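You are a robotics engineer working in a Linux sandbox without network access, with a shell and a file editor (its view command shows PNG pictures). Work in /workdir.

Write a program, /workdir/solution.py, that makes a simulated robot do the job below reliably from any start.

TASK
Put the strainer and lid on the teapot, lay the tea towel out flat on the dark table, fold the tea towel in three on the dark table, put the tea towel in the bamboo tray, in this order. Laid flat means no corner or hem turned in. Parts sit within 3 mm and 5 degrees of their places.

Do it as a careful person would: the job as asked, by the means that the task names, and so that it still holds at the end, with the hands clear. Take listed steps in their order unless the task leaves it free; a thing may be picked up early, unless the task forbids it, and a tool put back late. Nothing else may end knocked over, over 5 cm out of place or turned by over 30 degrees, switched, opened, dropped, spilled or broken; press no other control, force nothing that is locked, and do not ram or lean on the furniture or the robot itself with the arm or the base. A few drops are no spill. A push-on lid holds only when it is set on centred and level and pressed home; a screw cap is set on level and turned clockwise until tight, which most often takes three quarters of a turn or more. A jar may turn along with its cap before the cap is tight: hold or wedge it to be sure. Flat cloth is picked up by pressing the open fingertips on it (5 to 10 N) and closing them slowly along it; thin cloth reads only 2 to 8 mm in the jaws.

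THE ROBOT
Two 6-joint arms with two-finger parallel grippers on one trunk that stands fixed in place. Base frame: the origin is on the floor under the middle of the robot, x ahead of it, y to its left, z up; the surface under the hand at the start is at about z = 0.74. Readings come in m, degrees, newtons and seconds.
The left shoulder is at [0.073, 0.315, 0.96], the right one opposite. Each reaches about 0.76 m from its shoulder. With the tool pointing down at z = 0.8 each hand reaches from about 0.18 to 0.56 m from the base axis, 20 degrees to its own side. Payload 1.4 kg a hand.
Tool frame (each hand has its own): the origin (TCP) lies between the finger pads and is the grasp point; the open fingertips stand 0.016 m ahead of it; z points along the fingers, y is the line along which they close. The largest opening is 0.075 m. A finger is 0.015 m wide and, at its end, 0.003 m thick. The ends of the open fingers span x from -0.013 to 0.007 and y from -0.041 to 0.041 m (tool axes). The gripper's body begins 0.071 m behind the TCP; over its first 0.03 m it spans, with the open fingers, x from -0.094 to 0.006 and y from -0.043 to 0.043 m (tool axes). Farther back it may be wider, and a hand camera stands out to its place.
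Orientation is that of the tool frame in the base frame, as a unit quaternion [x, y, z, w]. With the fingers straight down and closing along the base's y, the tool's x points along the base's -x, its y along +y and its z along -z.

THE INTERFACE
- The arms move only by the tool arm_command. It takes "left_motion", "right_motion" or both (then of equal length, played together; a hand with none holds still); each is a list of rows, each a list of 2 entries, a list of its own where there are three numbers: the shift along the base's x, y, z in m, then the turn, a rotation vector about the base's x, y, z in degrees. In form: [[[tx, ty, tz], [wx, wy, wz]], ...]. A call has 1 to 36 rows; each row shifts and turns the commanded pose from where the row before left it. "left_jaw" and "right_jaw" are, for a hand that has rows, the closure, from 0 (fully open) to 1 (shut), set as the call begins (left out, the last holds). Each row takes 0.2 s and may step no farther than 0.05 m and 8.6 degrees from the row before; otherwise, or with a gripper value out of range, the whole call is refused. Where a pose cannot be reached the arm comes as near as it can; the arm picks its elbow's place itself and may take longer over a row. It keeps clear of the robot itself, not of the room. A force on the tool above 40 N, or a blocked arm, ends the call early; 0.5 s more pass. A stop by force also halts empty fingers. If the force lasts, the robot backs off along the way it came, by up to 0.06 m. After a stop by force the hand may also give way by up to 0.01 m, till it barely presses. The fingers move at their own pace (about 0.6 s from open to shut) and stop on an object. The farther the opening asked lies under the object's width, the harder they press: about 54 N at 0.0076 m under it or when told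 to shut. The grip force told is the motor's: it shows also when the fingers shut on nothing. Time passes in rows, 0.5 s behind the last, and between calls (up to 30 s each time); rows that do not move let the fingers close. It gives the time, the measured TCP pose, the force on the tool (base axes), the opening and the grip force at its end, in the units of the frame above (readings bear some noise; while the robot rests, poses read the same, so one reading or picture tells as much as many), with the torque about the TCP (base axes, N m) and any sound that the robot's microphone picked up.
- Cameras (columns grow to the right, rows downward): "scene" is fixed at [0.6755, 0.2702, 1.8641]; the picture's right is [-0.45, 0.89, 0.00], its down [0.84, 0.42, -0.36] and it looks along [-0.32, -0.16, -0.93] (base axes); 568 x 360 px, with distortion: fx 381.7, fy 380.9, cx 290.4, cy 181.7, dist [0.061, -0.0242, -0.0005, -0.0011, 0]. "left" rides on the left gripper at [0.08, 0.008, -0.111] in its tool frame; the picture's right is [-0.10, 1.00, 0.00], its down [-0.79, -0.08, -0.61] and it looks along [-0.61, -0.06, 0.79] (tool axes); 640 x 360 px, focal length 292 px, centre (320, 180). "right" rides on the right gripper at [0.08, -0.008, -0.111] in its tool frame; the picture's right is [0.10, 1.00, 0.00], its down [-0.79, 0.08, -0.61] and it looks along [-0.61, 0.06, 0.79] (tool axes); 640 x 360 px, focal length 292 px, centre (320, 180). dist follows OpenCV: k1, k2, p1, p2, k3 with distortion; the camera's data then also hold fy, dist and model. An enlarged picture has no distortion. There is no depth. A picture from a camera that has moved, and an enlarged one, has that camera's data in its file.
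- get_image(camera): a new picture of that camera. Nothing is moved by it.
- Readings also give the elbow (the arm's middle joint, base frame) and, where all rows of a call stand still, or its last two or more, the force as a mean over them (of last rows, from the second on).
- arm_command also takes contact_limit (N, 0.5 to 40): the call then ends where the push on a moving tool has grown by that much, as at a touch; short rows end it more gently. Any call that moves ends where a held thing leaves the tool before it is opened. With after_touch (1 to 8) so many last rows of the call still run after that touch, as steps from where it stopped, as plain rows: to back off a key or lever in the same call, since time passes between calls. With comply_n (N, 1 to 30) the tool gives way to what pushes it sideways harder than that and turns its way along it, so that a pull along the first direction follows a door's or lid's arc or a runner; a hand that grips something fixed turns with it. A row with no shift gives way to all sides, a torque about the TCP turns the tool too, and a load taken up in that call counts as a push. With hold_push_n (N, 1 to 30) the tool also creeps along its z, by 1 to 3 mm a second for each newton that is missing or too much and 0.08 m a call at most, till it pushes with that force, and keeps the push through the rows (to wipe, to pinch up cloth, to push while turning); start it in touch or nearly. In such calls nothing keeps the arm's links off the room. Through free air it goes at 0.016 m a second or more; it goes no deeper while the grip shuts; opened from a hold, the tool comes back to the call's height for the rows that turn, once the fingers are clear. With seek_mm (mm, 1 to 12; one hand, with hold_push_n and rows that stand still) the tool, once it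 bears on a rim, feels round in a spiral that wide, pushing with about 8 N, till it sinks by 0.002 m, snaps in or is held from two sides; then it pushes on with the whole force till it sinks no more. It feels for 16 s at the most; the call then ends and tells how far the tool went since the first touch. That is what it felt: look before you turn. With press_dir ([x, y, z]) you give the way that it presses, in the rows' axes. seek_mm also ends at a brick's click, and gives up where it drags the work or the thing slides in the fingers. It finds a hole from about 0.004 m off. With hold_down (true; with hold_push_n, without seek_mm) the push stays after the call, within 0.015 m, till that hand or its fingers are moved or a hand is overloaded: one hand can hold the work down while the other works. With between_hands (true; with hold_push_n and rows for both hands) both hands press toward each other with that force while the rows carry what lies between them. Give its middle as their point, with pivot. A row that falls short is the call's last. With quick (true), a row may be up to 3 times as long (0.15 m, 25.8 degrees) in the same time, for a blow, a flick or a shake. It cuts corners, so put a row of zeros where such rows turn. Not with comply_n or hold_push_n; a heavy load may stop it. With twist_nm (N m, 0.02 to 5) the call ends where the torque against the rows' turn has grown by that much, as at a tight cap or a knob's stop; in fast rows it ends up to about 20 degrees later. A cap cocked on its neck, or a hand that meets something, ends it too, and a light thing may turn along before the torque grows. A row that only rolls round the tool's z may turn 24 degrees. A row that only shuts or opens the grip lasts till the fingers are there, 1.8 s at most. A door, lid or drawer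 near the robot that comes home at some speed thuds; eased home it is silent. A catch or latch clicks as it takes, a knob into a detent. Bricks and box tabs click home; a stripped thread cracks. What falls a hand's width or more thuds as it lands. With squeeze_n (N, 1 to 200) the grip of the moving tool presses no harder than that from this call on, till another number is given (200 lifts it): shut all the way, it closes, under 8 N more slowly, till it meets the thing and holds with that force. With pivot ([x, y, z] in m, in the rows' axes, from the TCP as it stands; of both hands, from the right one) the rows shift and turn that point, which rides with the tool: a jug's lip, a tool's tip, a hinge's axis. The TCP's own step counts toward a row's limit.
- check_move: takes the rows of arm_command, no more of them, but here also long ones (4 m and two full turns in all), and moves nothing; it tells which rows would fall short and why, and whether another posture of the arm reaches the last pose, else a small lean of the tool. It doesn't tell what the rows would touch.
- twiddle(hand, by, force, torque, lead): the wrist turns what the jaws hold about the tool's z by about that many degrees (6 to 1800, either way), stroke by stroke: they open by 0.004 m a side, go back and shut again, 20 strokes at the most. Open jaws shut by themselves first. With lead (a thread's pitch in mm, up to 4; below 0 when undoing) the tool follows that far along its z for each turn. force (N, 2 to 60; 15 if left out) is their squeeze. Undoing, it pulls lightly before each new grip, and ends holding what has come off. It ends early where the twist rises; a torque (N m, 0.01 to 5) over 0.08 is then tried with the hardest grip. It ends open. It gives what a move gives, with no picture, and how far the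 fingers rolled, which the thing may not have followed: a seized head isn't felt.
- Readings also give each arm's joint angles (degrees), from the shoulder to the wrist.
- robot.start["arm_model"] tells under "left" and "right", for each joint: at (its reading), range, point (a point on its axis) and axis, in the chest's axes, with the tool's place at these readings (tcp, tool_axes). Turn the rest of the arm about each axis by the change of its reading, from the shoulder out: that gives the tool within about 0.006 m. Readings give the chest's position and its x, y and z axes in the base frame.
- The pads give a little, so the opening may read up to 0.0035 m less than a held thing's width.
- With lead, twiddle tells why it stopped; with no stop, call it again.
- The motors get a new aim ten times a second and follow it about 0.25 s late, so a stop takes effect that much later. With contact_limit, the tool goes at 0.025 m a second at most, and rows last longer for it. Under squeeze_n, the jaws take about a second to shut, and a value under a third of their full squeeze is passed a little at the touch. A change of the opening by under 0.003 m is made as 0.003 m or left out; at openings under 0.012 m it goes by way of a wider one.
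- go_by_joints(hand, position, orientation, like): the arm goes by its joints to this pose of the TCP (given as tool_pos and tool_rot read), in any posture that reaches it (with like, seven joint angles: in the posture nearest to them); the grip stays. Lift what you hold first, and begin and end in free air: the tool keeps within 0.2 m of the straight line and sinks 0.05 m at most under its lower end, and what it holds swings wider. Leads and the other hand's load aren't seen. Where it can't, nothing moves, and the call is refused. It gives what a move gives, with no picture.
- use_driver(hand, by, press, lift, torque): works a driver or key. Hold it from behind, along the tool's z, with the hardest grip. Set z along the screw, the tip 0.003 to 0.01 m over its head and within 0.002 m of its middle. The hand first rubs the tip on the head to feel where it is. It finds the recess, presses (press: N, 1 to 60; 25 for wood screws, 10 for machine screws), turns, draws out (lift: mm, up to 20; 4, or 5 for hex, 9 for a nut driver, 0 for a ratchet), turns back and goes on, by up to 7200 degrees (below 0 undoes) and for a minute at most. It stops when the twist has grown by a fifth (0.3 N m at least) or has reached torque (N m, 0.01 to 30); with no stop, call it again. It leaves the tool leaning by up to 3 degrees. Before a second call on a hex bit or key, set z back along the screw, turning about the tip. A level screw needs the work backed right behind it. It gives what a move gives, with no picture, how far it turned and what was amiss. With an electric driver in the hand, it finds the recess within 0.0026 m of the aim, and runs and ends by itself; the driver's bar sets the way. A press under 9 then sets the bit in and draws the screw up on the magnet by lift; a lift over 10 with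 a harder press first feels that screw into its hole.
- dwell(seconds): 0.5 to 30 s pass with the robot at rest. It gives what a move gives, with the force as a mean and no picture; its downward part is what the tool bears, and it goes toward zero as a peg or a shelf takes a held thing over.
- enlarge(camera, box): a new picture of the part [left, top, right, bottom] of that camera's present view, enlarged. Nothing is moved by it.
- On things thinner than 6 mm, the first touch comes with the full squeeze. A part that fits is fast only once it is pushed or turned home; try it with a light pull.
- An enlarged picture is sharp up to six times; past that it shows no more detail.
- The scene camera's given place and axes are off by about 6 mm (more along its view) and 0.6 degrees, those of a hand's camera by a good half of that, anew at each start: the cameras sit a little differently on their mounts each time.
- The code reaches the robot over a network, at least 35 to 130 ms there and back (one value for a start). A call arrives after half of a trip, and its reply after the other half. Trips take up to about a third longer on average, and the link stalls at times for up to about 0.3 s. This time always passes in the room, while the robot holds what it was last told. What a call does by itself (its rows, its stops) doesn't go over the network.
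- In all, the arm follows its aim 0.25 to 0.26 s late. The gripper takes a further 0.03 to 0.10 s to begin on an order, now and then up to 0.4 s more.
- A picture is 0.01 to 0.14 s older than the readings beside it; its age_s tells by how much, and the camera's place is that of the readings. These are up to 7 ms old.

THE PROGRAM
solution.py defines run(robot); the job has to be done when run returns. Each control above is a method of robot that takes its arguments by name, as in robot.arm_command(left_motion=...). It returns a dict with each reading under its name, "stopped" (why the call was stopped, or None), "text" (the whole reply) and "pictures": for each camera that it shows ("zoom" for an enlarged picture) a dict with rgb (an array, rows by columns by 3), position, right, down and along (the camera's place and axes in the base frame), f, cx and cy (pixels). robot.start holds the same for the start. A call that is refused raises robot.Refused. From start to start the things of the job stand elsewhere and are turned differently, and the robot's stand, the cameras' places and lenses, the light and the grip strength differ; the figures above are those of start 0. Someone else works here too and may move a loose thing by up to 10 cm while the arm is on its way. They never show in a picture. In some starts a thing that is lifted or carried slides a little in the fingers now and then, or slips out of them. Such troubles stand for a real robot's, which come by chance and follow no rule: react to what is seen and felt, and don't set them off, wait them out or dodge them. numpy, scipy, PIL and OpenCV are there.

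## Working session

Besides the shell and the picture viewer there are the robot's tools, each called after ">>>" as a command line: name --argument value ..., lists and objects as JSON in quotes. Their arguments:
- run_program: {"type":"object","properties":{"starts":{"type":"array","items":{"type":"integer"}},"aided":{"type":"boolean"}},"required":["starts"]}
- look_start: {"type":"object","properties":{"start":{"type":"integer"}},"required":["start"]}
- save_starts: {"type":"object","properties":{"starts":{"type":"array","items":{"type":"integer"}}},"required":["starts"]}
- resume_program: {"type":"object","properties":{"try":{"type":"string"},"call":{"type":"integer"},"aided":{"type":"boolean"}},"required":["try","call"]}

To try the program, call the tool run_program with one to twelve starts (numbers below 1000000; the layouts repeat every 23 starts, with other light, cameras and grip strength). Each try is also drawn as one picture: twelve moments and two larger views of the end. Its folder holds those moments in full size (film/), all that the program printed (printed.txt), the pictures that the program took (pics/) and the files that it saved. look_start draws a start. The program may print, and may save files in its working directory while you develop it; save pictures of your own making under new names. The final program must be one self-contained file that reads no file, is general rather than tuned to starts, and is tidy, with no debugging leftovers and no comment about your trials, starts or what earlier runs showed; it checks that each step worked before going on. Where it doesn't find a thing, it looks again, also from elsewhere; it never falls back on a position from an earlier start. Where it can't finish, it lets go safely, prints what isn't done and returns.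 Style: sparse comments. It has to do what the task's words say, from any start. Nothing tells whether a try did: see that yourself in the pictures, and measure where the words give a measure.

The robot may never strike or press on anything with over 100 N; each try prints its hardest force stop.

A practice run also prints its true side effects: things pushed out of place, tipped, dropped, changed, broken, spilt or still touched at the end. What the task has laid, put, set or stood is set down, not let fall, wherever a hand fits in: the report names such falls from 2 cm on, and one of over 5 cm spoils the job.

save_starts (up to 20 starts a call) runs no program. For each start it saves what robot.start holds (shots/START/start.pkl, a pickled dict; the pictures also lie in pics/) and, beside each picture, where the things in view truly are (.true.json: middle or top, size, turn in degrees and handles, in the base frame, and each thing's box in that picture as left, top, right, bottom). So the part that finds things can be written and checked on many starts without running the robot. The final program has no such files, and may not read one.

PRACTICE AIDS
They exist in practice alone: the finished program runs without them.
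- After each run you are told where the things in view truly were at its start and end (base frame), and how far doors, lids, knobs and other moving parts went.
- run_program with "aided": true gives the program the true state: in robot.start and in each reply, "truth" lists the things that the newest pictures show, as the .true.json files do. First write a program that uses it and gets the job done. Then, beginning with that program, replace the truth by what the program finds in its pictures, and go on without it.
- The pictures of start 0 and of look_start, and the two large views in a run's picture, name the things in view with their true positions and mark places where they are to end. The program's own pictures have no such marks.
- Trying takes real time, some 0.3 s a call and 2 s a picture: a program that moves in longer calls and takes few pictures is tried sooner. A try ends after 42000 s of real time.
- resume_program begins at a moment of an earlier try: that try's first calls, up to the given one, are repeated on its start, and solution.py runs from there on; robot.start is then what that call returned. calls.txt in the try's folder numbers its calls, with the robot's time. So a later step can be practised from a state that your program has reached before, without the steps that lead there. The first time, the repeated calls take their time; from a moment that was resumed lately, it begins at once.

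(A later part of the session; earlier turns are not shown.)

```bash
cd /workdir; cat src/a_base.py src/b_see.py
```

```text
"""Closes the teapot, then spreads, folds and stows the tea towel."""
import collections
import contextlib
import copy
import itertools

import cv2
import numpy as np
from scipy import linalg, ndimage, optimize
from scipy.spatial.transform import Rotation, Slerp

HANDS = ("left", "right")
OTHER = {"left": "right", "right": "left"}
SIDE = {"left": 1, "right": -1}
UP = np.array([0.0, 0.0, 1.0])
TIP = 0.016
TABLE = 0.74


class Failure(Exception):
    """A step can't be finished."""


class Mishap(Exception):
    """A move went wrong; the step can be tried again."""


def unit(v):
    v = np.asarray(v, float)
    return v / (np.linalg.norm(v, axis=-1, keepdims=True) + 1e-12)


def norm(v):
    return np.linalg.norm(v, axis=-1)


def dot(a, b):
    return (a * b).sum(-1)


def left_of(v):
    return np.stack([-v[..., 1], v[..., 0]], -1)


def at(xy, z):
    return np.array([xy[0], xy[1], z], float)


def heading(deg):
    return np.stack([np.cos(np.radians(deg)), np.sin(np.radians(deg))], -1)


def bearing(v):
    return float(np.degrees(np.arctan2(v[1], v[0])))


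def over(value, limit, scale):
    """A cost that is zero up to the limit and one a scale beyond it."""
    return (np.maximum(0, (value - limit) / scale)) ** 2


def wrap(deg):
    return (deg + 180.0) % 360.0 - 180.0


def turn(rotvec_deg):
    return Rotation.from_rotvec(rotvec_deg, degrees=True).as_matrix()


def turn_of(matrix):
    return Rotation.from_matrix(matrix).as_rotvec(degrees=True)


def tool(yaw=0.0, lean=0.0, roll=0.0):
    """Fingers down, leaning toward the heading yaw, closing across it."""
    return turn([0, 0, yaw]) @ turn([0, 180 - lean, 0]) @ turn([roll, 0, 0])


def tilted(tilt, yaw):
    return at(np.sin(np.radians(tilt)) * heading(yaw), np.cos(np.radians(tilt)))


class View:
    """A picture and the pinhole camera that took it."""

    def __init__(self, pic):
        self.rgb = np.ascontiguousarray(pic["rgb"], np.uint8)
        self.pos = np.array(pic["position"], float)
        u, _, vt = np.linalg.svd(np.column_stack([pic["right"], pic["down"], pic["along"]]))
        self.rot = u @ vt
        self.f = np.array([pic["f"], pic.get("fy", pic["f"])], float)
        self.c = np.array([pic["cx"], pic["cy"]], float) - 0.5
        if "dist" in pic:
            k = np.array([[self.f[0], 0, self.c[0]], [0, self.f[1], self.c[1]], [0, 0, 1]])
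            self.rgb = cv2.undistort(self.rgb, k, np.array(pic["dist"], float))

    def pixel(self, p):
        q = (np.asarray(p, float) - self.pos) @ self.rot
        return q[..., :2] / np.maximum(q[..., 2:], 1e-3) * self.f + self.c

    def ray(self, px):
        q = (np.asarray(px, float) - self.c) / self.f
        return np.concatenate([q, np.ones_like(q[..., :1])], -1) @ self.rot.T

    def point(self, px, z):
        d = self.ray(px)
        return self.pos + d * ((z - self.pos[2]) / np.minimum(d[..., 2], -1e-3))[..., None]

    def sample(self, image, points):
        px = self.pixel(points).astype(np.float32)
        return cv2.remap(image, px[..., 0], px[..., 1], cv2.INTER_LINEAR)

    def moved(self, error, pivot):
        """The same picture from a camera turned (degrees) about pivot and shifted (mm)."""
        view = copy.copy(self)
        r = turn(error[:3])
        view.rot, view.pos = r @ self.rot, pivot + r @ (self.pos - pivot) + error[3:] / 1000
        return view


class Grid:
    """A level raster on the table; rows run along x, columns along y."""

    def __init__(self, low, high, cell):
        self.low, self.cell = np.array(low, float), cell
        self.shape = tuple(np.round((np.array(high) - self.low) / cell).astype(int))

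    def points(self, z=TABLE):
        xy = self.place(np.indices(self.shape).transpose(1, 2, 0))
        return np.dstack([xy, np.full(self.shape, z)])

    def place(self, index):
        return self.low + np.asarray(index) * self.cell

    def index(self, p):
        return (np.asarray(p)[..., :2] - self.low) / self.cell

    def read(self, image, p):
        u = self.index(p)
        return ndimage.map_coordinates(image, [u[..., 0].ravel(), u[..., 1].ravel()], order=1).reshape(u.shape[:-1])


class Arm:
    """Closed-form kinematics, with the dimensions taken from the robot's arm model."""

    STIFFNESS = np.array([80, 80, 80, 20, 20, 20])

    def __init__(self, model, chest):
        p = np.array(model["point"]) + chest
        axis = np.array(model["axis"])
        axes = np.array(model["tool_axes"]).T
        self.base = p[0, :2]
        self.side = np.sign(axis[0, 2])
        self.shoulder = np.array([norm(p[1, :2] - p[0, :2]), p[1, 2]])
        self.upper, self.fore = norm(p[3] - p[1]), norm(p[4] - p[3])
        centre = p[5] + axis[5] * ((p[6] - p[5]) @ axis[5])
        self.link = norm(centre - p[4])
        self.wrist = axes.T @ (centre - np.array(model["tcp"]) - chest)
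        bend = np.degrees(np.arccos(unit(p[3] - p[1]) @ unit(p[4] - p[3])))
        self.kink = model["at"][3] - bend
        self.range = np.array(model["range"])[[0, 1, 3, 4, 5, 6]]
        self.range[2, 0] = -180

    def solve(self, pos, rot):
        """For one pose or many: joint angles, the joints' axes and places, and the reach to spare."""
        x, y, z = np.moveaxis(rot, -1, 0)
        w = pos + rot @ self.wrist
        out = unit((w - at(self.base, 0)) * [1, 1, 0])
        across = np.cross(UP, out)
        pitch = np.arctan2(dot(z, out), z[..., 2]) % (2 * np.pi)

        def pitched(angle):
            return np.sin(angle)[..., None] * out + np.cos(angle)[..., None] * UP

        shoulder = at(self.base, self.shoulder[1]) + out * self.shoulder[0]
        d = w - self.link * pitched(pitch) - shoulder
        c = np.clip((dot(d, d) - self.upper ** 2 - self.fore ** 2) / (2 * self.upper * self.fore), -1, 1)
        bend = np.arccos(c)
        lift = np.arctan2(dot(d, out), d[..., 2]) - np.arctan2(self.fore * np.sin(bend), self.upper + self.fore * c)
        hinge = pitched(pitch - np.pi / 2)
        q = np.degrees(np.stack([self.side * np.arctan2(out[..., 1], out[..., 0]), lift, bend, pitch - lift - bend,
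                                 np.arccos(np.clip(-dot(z, across), -1, 1)),
                                 np.arctan2(dot(y, hinge), -dot(x, hinge))], -1))
        q[..., 2:4] += [self.kink, -self.kink]
        axes = np.stack([0 * z + UP, across, across, across, hinge, z], -2)
        foot = 0 * w + at(self.base, 0)
        places = np.stack([foot, shoulder, shoulder + self.upper * pitched(lift), shoulder + d, w, w], -2)
        return q, axes, places, self.upper + self.fore - norm(d)

    def margin(self, pos, rot):
        """Joint angles, and the room to the nearest joint limit, full stretch or the trunk; 2 mm count as a degree."""
        q, axes, places, slack = self.solve(pos, rot)
        heel = places[..., 4, :] - 0.08 * axes[..., 4, :] + 0.03 * rot[..., 2]
        front = np.min([pos[..., 0] + 0.05, places[..., 4, 0], heel[..., 0] + 0.08], 0)
        slack = np.minimum(slack, 0.018 + front - np.interp(pos[..., 2], [0.8, 0.88], [0.282, 0.2]))
        return q, np.minimum(np.minimum(q - self.range[:, 0], self.range[:, 1] - q).min(-1), slack * 500)

    def give(self, pos, rot, force):
        """How far the soft joints let the fingertips yield to a force on them."""
        _, axes, places, _ = self.solve(pos, rot)
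        lever = np.cross(axes, pos + TIP * rot[:, 2] - places)
        return lever.T @ (lever @ force / self.STIFFNESS)


def blur(image, sigma):
    return cv2.GaussianBlur(np.asarray(image, np.float32), (0, 0), sigma)


def disc(radius):
    return cv2.getStructuringElement(cv2.MORPH_ELLIPSE, (2 * radius + 1,) * 2)


def morph(mask, operation, radius):
    return cv2.morphologyEx(mask.astype(np.uint8), operation, disc(radius)) > 0


def blobs(mask, least=1):
    """The connected parts of a mask, largest first."""
    _, labels, stats, _ = cv2.connectedComponentsWithStats(mask.astype(np.uint8))
    order = 1 + np.argsort(-stats[1:, cv2.CC_STAT_AREA])
    return [labels == k for k in order[:12] if stats[k, cv2.CC_STAT_AREA] >= least]


class Colours:
    """Masks of a picture by log colour ratios, which shading leaves alone."""

    def __init__(self, rgb, sigma=1.0):
        r, self.light, b = np.log(blur(rgb, sigma) + 1).transpose(2, 0, 1)
        self.warm, self.leafy = r - b, self.light - (r + b) / 2
        lit = self.light > 3.2
        self.blue = lit & (self.warm < -0.27) & (self.leafy > -0.07) & (self.light > 3.7)
        self.green = lit & (self.leafy > 0.075) & (abs(self.warm) < 0.2)
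        self.bamboo = lit & (self.warm > 0.5) & (self.leafy > 0.06)
        self.wood = lit & (self.warm > 0.13) & (self.leafy < 0.03)


FINGERS = np.s_[205:235, np.r_[212:228, 412:428]]


def balance(view, on_hand):
    """Gains that undo a camera's colour cast, judged by the open fingers or by the table."""
    colours = Colours(view.rgb, 0.7)
    if on_hand:
        warm, leafy = 0.044 - np.median(colours.warm[FINGERS]), -0.011 - np.median(colours.leafy[FINGERS])
    else:
        table = Grid([0.3, -0.6], [0.75, 0.6], 0.004).points()
        warm, leafy = 0.339 - np.median(view.sample(colours.warm, table)), -0.033 - np.median(view.sample(colours.leafy, table))
    return np.exp([warm / 2 - leafy, 0, -warm / 2 - leafy])


def grain(view, grid):
    """The table's grain from above, at even contrast, and its mask."""
    colours = Colours(view.rgb, 1.5)
    points = grid.points()
    steep = norm(points - view.pos) < 2.1 * (view.pos[2] - TABLE)
    wood = morph(morph(colours.wood, cv2.MORPH_OPEN, 3), cv2.MORPH_ERODE, 3)
    mask = ((view.sample(wood.astype(np.float32), points) > 0.99) & steep).astype(np.float32)
    image = blur(view.rgb, max(0.3, 0.4 * grid.cell * view.f[0] / (view.pos[2] - TABLE)))
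    level = view.sample(np.log(np.maximum(image[..., 0] - 0.6 * image[..., 2], 0) + 8), points)

    def mean(values, across, along):
        sigma = np.array([across, along]) / grid.cell
        return ndimage.gaussian_filter(values * mask, sigma) / (ndimage.gaussian_filter(mask, sigma) + 1e-4)

    band = mean(level, 0.0015, 0.003) - mean(level, 0.007, 0.007)
    return band / np.sqrt(mean(band ** 2, 0.012, 0.012) + 1e-5) * mask, mask


def white_or_blue(c):
    """Blue checks, and whatever has the colour of the white ones between them."""
    blue = morph(c.blue, cv2.MORPH_OPEN, 1)
    near = morph(blue, cv2.MORPH_DILATE, 4) & ~blue
    if blue.sum() < 30:
        return blue
    white = near & (c.light > np.percentile(c.light[near], 80))
    warm, light = np.median(c.warm[white]), np.median(c.light[white])
    pale = (c.warm < warm + 0.13) & (c.light > light - 0.55)
    shaded = (c.warm < warm + 0.04) & (c.light > light - 1.0)
    return blue | (pale | shaded) & ~c.green


class Ground:
    """The table as the scene camera shows it, for placing the hand cameras."""

    def __init__(self):
        self.grid = Grid([0.0, -1.0], [1.1, 1.0], 0.002)
        self.grain = np.zeros(self.grid.shape, np.float32)

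    def add(self, view):
        band, _ = grain(view, self.grid)
        frame = np.pad(np.ones(np.array(view.rgb.shape[:2]) - 12, np.float32), 6)
        inside = view.sample(frame, self.grid.points()) > 0.99
        self.grain[inside] = band[inside]

    def locate(self, view, pivot, mean, spread):
        """The error of a hand camera's pose and its covariance, given a prior for it; None if the match is poor."""
        guess = view.moved(mean, pivot)
        corner = np.round(self.grid.index(guess.point([320, 90], TABLE))).astype(int) - 100
        reach = int(np.clip(np.sqrt(spread[3:5, 3:5].trace()), 5, 30) * 1.2)
        corner = np.clip(corner, reach, np.array(self.grid.shape) - 200 - reach)
        grid = Grid(self.grid.place(corner), self.grid.place(corner + 200), self.grid.cell)
        band, mask = grain(guess, grid)
        if mask.sum() < 1500:
            return None
        around = self.grain[corner[0] - reach:corner[0] + 200 + reach, corner[1] - reach:corner[1] + 200 + reach]
        quad = np.array([[40, 40], [40, 160], [160, 160], [160, 40]], np.float32)
        quad_px = guess.pixel(np.c_[grid.place(quad), np.full(4, TABLE)])
        count = int(np.clip(np.sqrt(np.linalg.det(spread[:3, :3])) * 20, 25, 600))
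        weight = np.linalg.inv(np.linalg.cholesky(spread))
        starts = []
        for error in np.random.default_rng(0).multivariate_normal(mean, spread, count):
            error[3:5] = mean[3:5]
            target = grid.index(view.moved(error, pivot).point(quad_px, TABLE)).astype(np.float32)
            warped = cv2.warpPerspective(band, cv2.getPerspectiveTransform(quad[:, ::-1].copy(), target[:, ::-1].copy()), (200, 200))
            _, best, _, (j, i) = cv2.minMaxLoc(cv2.matchTemplate(around, warped, cv2.TM_CCORR))
            error[3:5] += (np.array([i, j]) - reach) * grid.cell * 1000
            starts.append((best / np.sqrt((warped ** 2).sum() + 1), error))
        cells = np.argwhere(mask > 0)
        cells = cells[::max(1, len(cells) // 5000)]
        px, seen = guess.pixel(np.c_[grid.place(cells), np.full(len(cells), TABLE)]), band[tuple(cells.T)]
        scale = np.sqrt(mask.sum() / len(cells) / 25)

        def expected(error):
            return self.grid.read(self.grain, view.moved(error, pivot).point(px, TABLE))

        def match(error):
            return unit(expected(error)) @ unit(seen)

        def residual(error):
            return np.r_[(expected(error) - 0.7 * seen) * scale / 0.7, weight @ (error - mean)]

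        def slope(error):
            steps = np.diag([0.05] * 3 + [0.3] * 3)
            return np.stack([(residual(error + e) - residual(error - e)) / (2 * e.sum()) for e in steps], 1)

        fits = [optimize.least_squares(residual, error, slope, x_scale=[0.3] * 3 + [1] * 3, max_nfev=20)
                for _, error in sorted(starts, key=lambda s: -s[0])[:6]]
        fit = max(fits, key=lambda f: match(f.x) - 0.002 * (f.fun[-6:] ** 2).sum())
        if match(fit.x) < 0.45:
            return None
        return fit.x, np.linalg.inv(fit.jac[:-6].T @ fit.jac[:-6] + 1e-3 * np.eye(6))


def fingertips(views):
    """Pixels of the two open fingertips, from several pictures of one hand camera."""
    votes = []
    for view in views:
        c = Colours(view.rgb, 0.7)
        warm, light = np.median(c.warm[FINGERS]), np.median(c.light[FINGERS])
        votes.append((abs(c.warm - warm) < 0.14) & (c.light < light + 0.55))
    mask = morph(np.mean(votes, 0) > 0.6, cv2.MORPH_OPEN, 1)
    tips = []
    for left in (200, 360):
        parts = [b for b in blobs(mask[100:200, left:left + 80], 200) if b[-1].any()]
        if not parts:
            return None
        rows, columns = np.nonzero(parts[0])
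        tips.append([left + columns[rows < rows.min() + 3].mean(), 100 + rows.min() - 0.5])
    return np.array(tips)


class Drift:
    """Learns how far a hand truly is from its reading: joint offsets plus a local rest."""

    LOCAL = np.diag([0.4, 0.4, 0.3, 2.0, 2.5, 2.0]) ** 2
    NOISE = np.diag([0.25, 0.25, 0.2, 1.0, 2.0, 1.0]) ** 2

    def __init__(self, arm):
        self.arm = arm
        self.poses, self.errors, self.spreads = [], [], []
        self.inverse = None

    def describe(self, pos, rot):
        q, axes, places, _ = self.arm.solve(pos, rot)
        axes = np.r_[1.8 * axes, np.diag([0.5, 0.5, 1.0])]
        places = np.r_[places, [[0.45, 0, TABLE]] * 3]
        twists = np.c_[axes, np.cross(np.radians(axes), pos - places) * 1000]
        return q, np.r_[twists, np.c_[np.zeros((3, 3)), np.diag([13, 13, 6])]].T

    def kernel(self, a, b):
        return a[1] @ b[1].T + self.LOCAL * np.exp(-0.5 * (((a[0] - b[0]) / 25) ** 2).sum())

    def predict(self, pos, rot):
        here = self.describe(pos, rot)
        spread = self.kernel(here, here) + self.NOISE
        if not self.poses:
            return np.zeros(6), spread
        k = np.hstack([self.kernel(here, other) for other in self.poses])
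        return k @ self.inverse @ np.concatenate(self.errors), spread - k @ self.inverse @ k.T

    def add(self, pos, rot, error, spread):
        self.poses.append(self.describe(pos, rot))
        self.errors.append(error)
        self.spreads.append(spread + self.NOISE)
        k = np.block([[self.kernel(a, b) for b in self.poses] for a in self.poses])
        self.inverse = np.linalg.inv(k + linalg.block_diag(*self.spreads))
```

```bash
cd /workdir; cat src/c_rig.py src/d_room.py
```

```text
class Rig:
    """The robot, with hand poses and hand pictures in the scene camera's frame."""

    FINGERTIPS = np.array([[0.0055, -0.0404, TIP], [0.0055, 0.0404, TIP]])
    ASIDE = (62, 0.27), (72, 0.36), (10, 0.23)

    def __init__(self, robot):
        self.robot = robot
        self.state, self.latest, self.slipped = None, {}, set()
        self.take_in(robot.start)
        chest = np.array(robot.start["chest position"])
        self.arms = {h: Arm(robot.start["arm_model"][h], chest) for h in HANDS}
        self.drift = {h: Drift(self.arms[h]) for h in HANDS}
        self.mount = {h: np.zeros(3) for h in HANDS}
        self.first = {name: (View(pic), self.latest.get(name)) for name, pic in robot.start["pictures"].items()}
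        self.gains = {name: balance(view, name in HANDS) for name, (view, _) in self.first.items()}
        self.ground = Ground()
        self.aim = {h: self.reading(h) for h in HANDS}

    def take_in(self, reply):
        self.state = reply
        for h in HANDS:
            self.latest[h] = np.array(reply[h + "_tool_pos"]), Rotation.from_quat(reply[h + "_tool_rot"]).as_matrix()

    def call(self, name, **args):
        reply = getattr(self.robot, name)(**args)
        if "left_tool_pos" in reply:
            self.take_in(reply)
        return reply

    def reading(self, hand):
        return self.latest[hand]

    def pose(self, hand):
        pos, rot = self.reading(hand)
        error = self.drift[hand].predict(pos, rot)[0]
        return pos + error[3:] / 1000, turn(error[:3]) @ rot

    def pos(self, hand):
        return self.pose(hand)[0]

    def tip(self, hand):
        pos, rot = self.pose(hand)
        return pos + TIP * rot[:, 2]

    def rot(self, hand):
        return self.pose(hand)[1]

    def as_read(self, hand, pos, rot):
        error = self.drift[hand].predict(pos, rot)[0]
        return pos - error[3:] / 1000, turn(-error[:3]) @ rot

    def width(self, hand):
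        return self.state[hand + "_gripper_width"]

    def squeeze(self, hand):
        return self.state[hand + "_gripper_force"]

    def picture(self, camera, box=None):
        if box is None:
            view = View(self.call("get_image", camera=camera)["pictures"][camera])
        else:
            view = View(self.call("enlarge", camera=camera, box=[int(round(b)) for b in box])["pictures"]["zoom"])
        view.rgb = np.clip(view.rgb * self.gains[camera] + 0.5, 0, 255).astype(np.uint8)
        if camera in HANDS:
            first, (pos, rot) = self.first[camera]
            change = view.rot @ first.rot.T
            self.latest[camera] = view.pos + change @ (pos - first.pos), change @ rot
            view.pos = view.pos + change @ rot @ self.mount[camera]
        return view

    def placed(self, hand, view):
        pos, rot = self.reading(hand)
        return view.moved(self.drift[hand].predict(pos, rot)[0], pos)

    def look(self, camera, box=None):
        view = self.picture(camera, box)
        return self.placed(camera, view) if camera in HANDS else view

    def close_up(self, camera, points):
        """An enlarged picture that just holds the given points."""
        whole, then = self.first[camera]
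        if camera in HANDS:
            pos, rot = self.pose(camera)
            points = then[0] + ((points - pos) @ rot - self.mount[camera]) @ then[1].T
        px = whole.pixel(points).reshape(-1, 2)
        size = np.array(whole.rgb.shape[1::-1])
        half = size / 2 * np.clip((np.ptp(px, axis=0) / size).max(), 1 / 6, 1)
        middle = np.clip((px.min(0) + px.max(0)) / 2, half, size - half)
        return self.look(camera, np.r_[middle - half, middle + half])

    def learn(self, hand, view, pos, rot):
        mean, spread = self.drift[hand].predict(pos, rot)
        if found := self.ground.locate(view, pos, mean, spread * 2):
            self.drift[hand].add(pos, rot, *found)

    def sight(self, hand):
        """A hand picture that also refines where the hand is."""
        view = self.picture(hand)
        self.learn(hand, view, *self.reading(hand))
        return self.placed(hand, view)

    def fit_mount(self, hand, shots):
        tips = fingertips([view for view, _, _ in shots])
        if tips is None:
            return False
        view, pos, rot = shots[0]

        def residual(shift):
            return np.r_[(view.pixel(pos + (self.FINGERTIPS - shift / 1000) @ rot.T) - tips).ravel(), shift / 4]

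        fit = optimize.least_squares(residual, np.zeros(3))
        if abs(fit.fun).max() > 3:
            return False
        self.mount[hand] = self.mount[hand] + fit.x / 1000
        for view, _, rot in shots:
            view.pos = view.pos + rot @ fit.x / 1000
        return True

    def settle(self, hands=HANDS):
        """For hands at rest in free air: the next move starts from where they have got to."""
        self.aim.update({h: self.reading(h) for h in hands})

    def send(self, rows, jaws=None, **options):
        """Plays rows of any number; returns why they were stopped, if they were."""
        self.slipped -= set(jaws or ())
        for first in range(0, len(next(iter(rows.values()))), 36):
            args = {h + "_motion": [[np.round(t, 5).tolist(), np.round(w, 3).tolist()]
                                    for t, w in r[first:first + 36]] for h, r in rows.items()}
            args.update({h + "_jaw": float(j) for h, j in (jaws or {}).items()})
            reply = self.call("arm_command", **args, **options)
            stopped = reply["stopped"] or ("fell short" if "out of reach" in reply["text"] else None)
            if stopped:
                self.slipped |= {h for h in HANDS if f"({h} hand): the held thing left" in stopped}
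                self.settle(rows)
                return stopped
            for h, r in rows.items():
                for t, w in r[first:first + 36]:
                    self.aim[h] = self.aim[h][0] + t, turn(w) @ self.aim[h][1]
        return None

    def move(self, paths, step=0.048, swing=8.4, ease=1, jaws=None, **options):
        """Takes each hand through its poses (position, rotation), the hands in step, gaining and losing speed over ease rows."""
        keys = {h: [self.aim[h]] + [self.as_read(h, *pose) for pose in path] for h, path in paths.items()}
        places = {h: np.array([pos for pos, _ in k]) for h, k in keys.items()}
        turns = {h: Rotation.from_matrix([rot for _, rot in k]) for h, k in keys.items()}
        legs = np.max([np.maximum(norm(np.diff(places[h], axis=0)) / step,
                                  np.degrees((turns[h][1:] * turns[h][:-1].inv()).magnitude()) / swing) for h in keys], 0)
        clock = np.r_[0, np.cumsum(legs + 1e-6)]
        pace = np.cumsum(np.convolve(np.ones(int(np.ceil(clock[-1]))), np.ones(ease)))
        ticks = np.r_[0, pace / pace[-1] * clock[-1]]
        rows = {}
        for h in keys:
            spots = np.stack([np.interp(ticks, clock, c) for c in places[h].T], 1)
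            rots = Slerp(clock, turns[h])(ticks)
            rows[h] = list(zip(np.diff(spots, axis=0), (rots[1:] * rots[:-1].inv()).as_rotvec(degrees=True)))
        return self.send(rows, jaws, **options)

    def shift(self, shifts, step=0.02, **options):
        n = max(1, int(np.ceil(max(norm(by) for by in shifts.values()) / step)))
        return self.send({h: [(np.array(by) / n, np.zeros(3))] * n for h, by in shifts.items()}, **options)

    def jaws(self, closure, rows=1, **options):
        return self.send({h: [(np.zeros(3), np.zeros(3))] * rows for h in closure}, closure, **options)

    def polar(self, hand, angle, radius, z, lean=0.0):
        """A pose by its bearing (outward is positive) and distance from the arm's foot."""
        yaw = angle if hand == "left" else -angle
        return at(self.arms[hand].base + radius * heading(yaw), z), tool(yaw, lean)

    def rise(self, way=0):
        """Takes both hands aside, above anything on the table, to one of several places."""
        self.move({h: [self.polar(h, *self.ASIDE[way % 3], 0.98)] for h in HANDS})

    def calibrate(self):
        """Finds each hand camera's place from its fingertips, and each hand's from the table's grain."""
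        for x in (0.35, 0.6):
            for y in (-0.35, 0.0, 0.35):
                self.ground.add(self.close_up("scene", Grid([x - 0.14, y - 0.18], [x + 0.28, y + 0.36], 0.02).points()[:15, :19]))
        shots = {h: [] for h in HANDS}
        for angle, radius, z in ((10, 0.3, 0.97), (-10, 0.36, 0.93), (-25, 0.42, 0.9)):
            self.move({h: [self.polar(h, angle, radius, z)] for h in HANDS}, jaws=dict.fromkeys(HANDS, 0))
            for h in HANDS:
                shots[h].append((self.picture(h), *self.reading(h)))
        for h in HANDS:
            self.fit_mount(h, shots[h])
            for shot in shots[h]:
                self.learn(h, *shot)


class Room:
    """What stands on the table, as the scene camera shows it."""

    RIM = TABLE + 0.022
    POT_TOP = TABLE + 0.076

    def __init__(self):
        self.near = self.far = self.ends = None
        self.tray = self.pot = None
        self.pot_axis = np.array([1.0, 0.0])
        self.loose, self.parts, self.suspects, self.pot_top = {"strainer", "lid"}, {}, {}, self.POT_TOP
        self.cloth = np.zeros((0, 2))

    def survey(self, view):
        """Finds the table, the tray and the tea things; returns their names."""
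        grid = Grid([0.0, -1.0], [1.1, 1.0], 0.002)
        colours = Colours(view.rgb)

        def flat(image, z):
            return view.sample(image.astype(np.float32), grid.points(z))

        def parts(mask, z, least):
            return blobs(flat(mask, z) > 0.5, least / grid.cell ** 2)

        core = (flat(colours.wood, TABLE) > 0.99) & (abs(grid.points()[..., :2] - [0.53, 0]) < [0.2, 0.45]).all(-1)
        warm, leafy = (np.median(flat(image, TABLE)[core]) for image in (colours.warm, colours.leafy))
        for top in parts(morph(colours.wood & (colours.leafy < leafy + 0.035) | colours.bamboo, cv2.MORPH_OPEN, 2), TABLE, 0.15)[:1]:
            near, far, ys = (grid.low[k] + grid.cell * np.nonzero(top.sum(1 - k) > share * top.sum(1 - k).max())[0]
                             for k, share in ((0, 0.55), (0, 0.25), (1, 0.4)))
            self.near, self.far, self.ends = near[0], np.clip(far[-1], near[0] + 0.575, near[0] + 0.6), ys[[0, -1]]
        if self.near is None:
            return []
        seen = {}
        for tray in parts(morph(colours.bamboo, cv2.MORPH_CLOSE, 2), self.RIM - 0.006, 0.07)[:1]:
            middle, size, angle = cv2.minAreaRect(grid.place(np.argwhere(tray)).astype(np.float32))
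            axis = heading(angle if size[0] > size[1] else angle + 90)
            seen["tray"], self.tray = middle, (np.array(middle), axis * np.sign(axis[0]), np.array([max(size), min(size)]) / 2)
        green = morph(colours.leafy > leafy + 0.11, cv2.MORPH_CLOSE, 1) & (colours.warm < warm - 0.12) & (colours.light > 3.2)
        for name, z, radii in (("pot", 0.045, (0.042, 0.065)), ("lid", 0.015, (0.016, 0.036))):
            for blob in parts(green, TABLE + z, 0.001):
                blob = ndimage.binary_fill_holes(morph(blob, cv2.MORPH_CLOSE, 4))
                depth = cv2.distanceTransform(blob.astype(np.uint8), cv2.DIST_L2, 5) * grid.cell
                if name == "lid" and self.pot is not None:
                    depth = depth * (norm(grid.points()[..., :2] - self.pot) > 0.07)
                middle = grid.place(np.argwhere(depth >= 0.85 * depth.max()).mean(0))
                if radii[0] < depth.max() < radii[1] and self.on_table(middle) > -0.01 and name not in seen:
                    seen[name] = middle
                    if name == "pot":
                        spread = grid.place(np.argwhere(blob)) - middle
                        self.pot, self.pot_axis = middle, np.linalg.eigh(spread.T @ spread)[1][:, 1]
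        grey = flat((colours.warm < warm - 0.15) & ~morph(green, cv2.MORPH_OPEN, 1), TABLE + 0.06)
        cloth = flat(morph(colours.blue, cv2.MORPH_OPEN, 1), TABLE + 0.06)
        self.cloth = grid.place(np.argwhere(flat(morph(colours.blue, cv2.MORPH_OPEN, 1), TABLE + 0.01) > 0.5))
        light = flat(np.log(view.rgb.mean(2) + 1), TABLE + 0.06)
        r = norm(np.indices((61, 61)).T - 30) * grid.cell

        def mean(image, low, high):
            ring = np.float32((r > low) & (r < high))
            return cv2.filter2D(image, -1, ring / ring.sum())

        flange = np.clip(mean(light, 0.023, 0.028) - mean(light, 0.014, 0.02), 0, 0.3) / 0.3
        score = mean(grey, 0.01, 0.028) * (0.85 + 0.3 * flange) - 0.3 * mean(grey, 0.033, 0.044) - mean(grey, 0.044, 0.06)
        score = (score - 3 * mean(cloth, 0, 0.028)) * (self.on_table(grid.points()) > -0.01)
        self.suspects = {"strainer": [], "lid": [seen["lid"]] if "lid" in seen else []}
        while score.max() > 0.25 and len(self.suspects["strainer"]) < 4:
            place = grid.place(np.unravel_index(score.argmax(), score.shape))
            score[norm(grid.points()[..., :2] - place) < 0.05] = 0
            self.suspects["strainer"].append(place)
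            seen.setdefault("strainer", place)
        self.parts = {name: at(seen[name], TABLE + top) for name, top in (("strainer", 0.06), ("lid", 0.035))
                      if name in seen and name in self.loose}
        return list(seen)

    def lift(self, name):
        self.loose.discard(name)
        self.parts.pop(name, None)

    def on_table(self, p):
        """Level distance inward from the table's nearest edge."""
        return np.min([p[..., 0] - self.near, self.far - p[..., 0], p[..., 1] - self.ends[0], self.ends[1] - p[..., 1]], 0)

    def off_tray(self, p):
        """Level distance from the tray's rim, below zero inside it."""
        middle, axis, half = self.tray
        d = abs((p[..., :2] - middle) @ np.array([axis, left_of(axis)]).T) - half
        return norm(np.maximum(d, 0)) + np.minimum(d.max(-1), 0)

    def solids(self):
        """Upright cylinders (middle, radius, top) round the tea things."""
        pot = [(self.pot, 0.053, self.POT_TOP + 0.005), (self.pot, 0.032, self.pot_top)]
        pot += [(self.pot + s * self.pot_axis * 0.072, 0.025, self.POT_TOP) for s in (1, -1)]
        return pot + [(p[:2], 0.033, p[2]) for p in self.parts.values()]

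    def off_things(self, p):
        return np.min([norm(p[..., :2] - middle) - radius for middle, radius, _ in self.solids()], 0)

    def free(self, p):
        """Level distance from anything on the table, and from its edge."""
        return min(self.on_table(p), self.off_things(p), self.off_tray(p), norm(self.cloth - p[:2]).min(initial=1) - 0.015)

    def clearance(self, p):
        """Distance of points from the table, the wall behind it, the robot's stand and the things."""
        x, y, z = np.moveaxis(p, -1, 0)
        columns = [(norm(p[..., :2] - middle) - radius, top) for middle, radius, top in self.solids()]
        columns += [(abs(self.off_tray(p) + 0.003) - 0.003, self.RIM), (np.maximum(x - 0.13, abs(y) - 0.4), 0.92)]
        gaps = [np.hypot(np.maximum(d, 0), np.maximum(z - top, 0)) + np.minimum(np.maximum(d, z - top), 0)
                for d, top in columns]
        return np.min(gaps + [z - TABLE, self.far - x], 0)


class Planner:
    """Chooses how a hand is turned along a path of its fingertips."""

    BODY = np.array([[x, y, -0.082, 0.012] for x in (-0.085, -0.044, -0.003) for y in (-0.04, 0.04)]
                    + [[-0.02, y, -0.035, 0.012] for y in (-0.025, 0.025)]
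                    + [[0.085, 0, -0.115, 0.025], [0.035, 0, -0.13, 0.015]]
                    + [[-0.044, 0, z, 0.04] for z in (-0.125, -0.175)])
    TRANSIT = 0.93

    def __init__(self, rig, room):
        self.rig, self.room = rig, room
        self.angles = np.array([(yaw, lean) for yaw in range(-180, 180, 5) for lean in (-36, -24, -12, 0, 10, 20, 30, 38)])
        self.level = np.array([tool(yaw, lean) for yaw, lean in self.angles])
        tilts = [turn(tilt * at(heading(side - 90), 0)) for tilt in range(10, 130, 10)
                 for side in (0, 12, -12, 25, -25, 50, -50, 90, -90, 135, -135, 180) if tilt < 100 or abs(side) < 30]
        spins = [turn([0, 0, s * spin]) for spin in (0, 15, 30, 45, 65, 90, 120, 150) for s in (1, -1)][1:]
        self.changes = np.array([tilt @ spin for tilt in [np.eye(3)] + tilts for spin in spins])

    def strain(self, hand, tip, rots, other=None):
        """Joint angles, and a cost that is over one where limits, things or the other hand are in the way."""
        arm = self.rig.arms[hand]
        pos = tip - TIP * rots[..., 2]
        error = self.rig.drift[hand].predict(tip, tool(bearing(tip[:2] - arm.base), 20))[0]
        q, margin = arm.margin(pos - error[3:] / 1000, turn(-error[:3]) @ rots)
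        body = pos[..., None, :] + self.BODY[:, :3] @ np.swapaxes(rots, -1, -2)
        gap = (self.room.clearance(body) - self.BODY[:, 3]).min(-1)
        cost = over(-margin, -9, 7) + over(-gap, -0.018, 0.012) + over(-gap, -0.009, 0.002)
        if other is not None:
            side = (body - (tip + other) / 2) @ unit((tip - other) * [1, 1, 0]) - self.BODY[:, 3]
            apart = self.off_arm(OTHER[hand], other, body) - self.BODY[:, 3]
            cost = cost + over(-side.min(-1), -0.02, 0.012) + over(-side[..., -1], -0.08, 0.012) + over(-apart.min(-1), -0.11, 0.015)
        return q, cost

    def off_arm(self, hand, tip, p):
        """Level distance of points from an arm that reaches to a tip."""
        base = self.rig.arms[hand].base
        line, p = tip[..., :2] - base, p[..., :2] - base
        return norm(p - np.clip(dot(p, line) / dot(line, line), 0, 1)[..., None] * line)

    def grips(self, spots):
        """Turns for pinches at (place, closing direction, closure), clear of things and of each other; and their cost."""
        rots, total = {}, 0
        for hand, (spot, closing, _) in spots.items():
            other = at(spots[OTHER[hand]][0], TABLE) if len(spots) == 2 else None
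            askew = abs(wrap(2 * (self.angles[:, 0] + 90 - bearing(closing)))) / 2
            (q, low), (_, high) = (self.strain(hand, at(spot, z), self.level, other) for z in (TABLE, TABLE + 0.06))
            fingers = at(spot, 0) + self.level @ [0, 1, 0] * np.linspace(-0.022, 0.022, 5)[:, None, None]
            rim = over(-abs(self.room.off_tray(fingers) + 0.003).min(0), -0.021, 0.003)
            things = over(-self.room.off_things(fingers).min(0), -0.02, 0.004)
            roll = (q[:, 5] / 200) ** 2 + over(abs(q[:, 5]), 90, 12)
            cost = (askew / 30) ** 2 + (self.angles[:, 1] / 45) ** 2 + roll + 2 * (low + high) + rim + things
            rots[hand], total = self.level[cost.argmin()], total + cost.min()
        return rots, total

    def choices(self, hand, tip, wish, other, exact=False):
        """Turns of a hand at a tip, with their joint angles and a cost that grows away from the wished turn."""
        outward = turn([0, 0, bearing(tip[:2] - self.rig.arms[hand].base)])
        rots = wish[None] if exact else outward @ self.changes @ outward.T @ wish
        q, cost = self.strain(hand, tip, rots, other)
        return rots, q, 4 * cost + 0.5 * (3 - np.einsum("nij,ij->n", rots, wish))

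    def route(self, hand, tips, wishes, others, exact):
        """Poses through the tips that work the wrist little and keep near the wished turns."""
        best, joints, back = np.zeros(1), self.rig.arms[hand].solve(*self.rig.reading(hand))[0][None], []
        for k, (tip, wish, other) in enumerate(zip(tips, wishes, others)):
            rots, q, cost = self.choices(hand, tip, wish, other, exact and k == len(tips) - 1)
            keep = np.argsort(cost)[:500]
            total = best[:, None] + (((joints[:, None] - q[keep]) / 45) ** 2).sum(-1) + cost[keep]
            best, joints = total.min(0), q[keep]
            back.append((rots[keep], total.argmin(0)))
        path, k = [], best.argmin()
        for tip, (rots, previous) in zip(tips[::-1], back[::-1]):
            path.append((tip - TIP * rots[k][:, 2], rots[k]))
            k = previous[k]
        return path[::-1]

    def paths(self, tips, ends, exact=False):
        """Poses that take the fingertips through their points while the hands turn toward the given ends."""
        tips = {h: np.r_[[self.rig.tip(h)], points] for h, points in tips.items()}
        legs = np.max([norm(np.diff(points, axis=0)) for points in tips.values()], 0)
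        knots = np.concatenate([k + np.arange(1, n + 1) / n for k, n in enumerate(np.ceil(legs / 0.09 + 1e-6))])
        share = np.interp(knots, range(len(legs) + 1), np.r_[0, np.cumsum(legs + 1e-6)])
        tips = {h: np.stack([np.interp(knots, range(len(points)), c) for c in points.T], 1) for h, points in tips.items()}
        paths = {}
        for h, points in tips.items():
            start = self.rig.rot(h)
            change = turn_of(ends[h] @ start.T)
            wishes = [turn(change * s) @ start for s in share / share[-1]]
            paths[h] = self.route(h, points, wishes, tips.get(OTHER[h], [None] * len(points)), exact)
        return paths

    def follow(self, tips, ends, exact=False, **options):
        return self.rig.move(self.paths(tips, ends, exact), **options)

    def travel(self, goals, **options):
        """Brings hands over the things on the table to poses given as (fingertips, turn); False if one doesn't get there."""
        tips = {}
        for h, (tip, _) in goals.items():
            here = self.rig.tip(h)
            far = norm(tip[:2] - here[:2]) > 0.03
            tips[h] = [at(p, max(p[2], self.TRANSIT)) if far else p for p in (here, tip)] + [tip]
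        self.follow(tips, {h: rot for h, (_, rot) in goals.items()}, exact=True, **options)
        self.rig.settle(goals)
        return all(norm(self.rig.tip(h) - tip) < 0.035 for h, (tip, _) in goals.items())

    def park(self, hands=HANDS, way=0):
        """Takes hands out of the scene camera's way, to one of several places."""
        goals = {h: self.rig.polar(h, *Rig.ASIDE[way % 3], 0.97) for h in hands}
        goals = {h: goal for h, goal in goals.items() if norm(goal[0] - self.rig.tip(h)) > 0.04}
        if goals:
            self.travel(goals)
```

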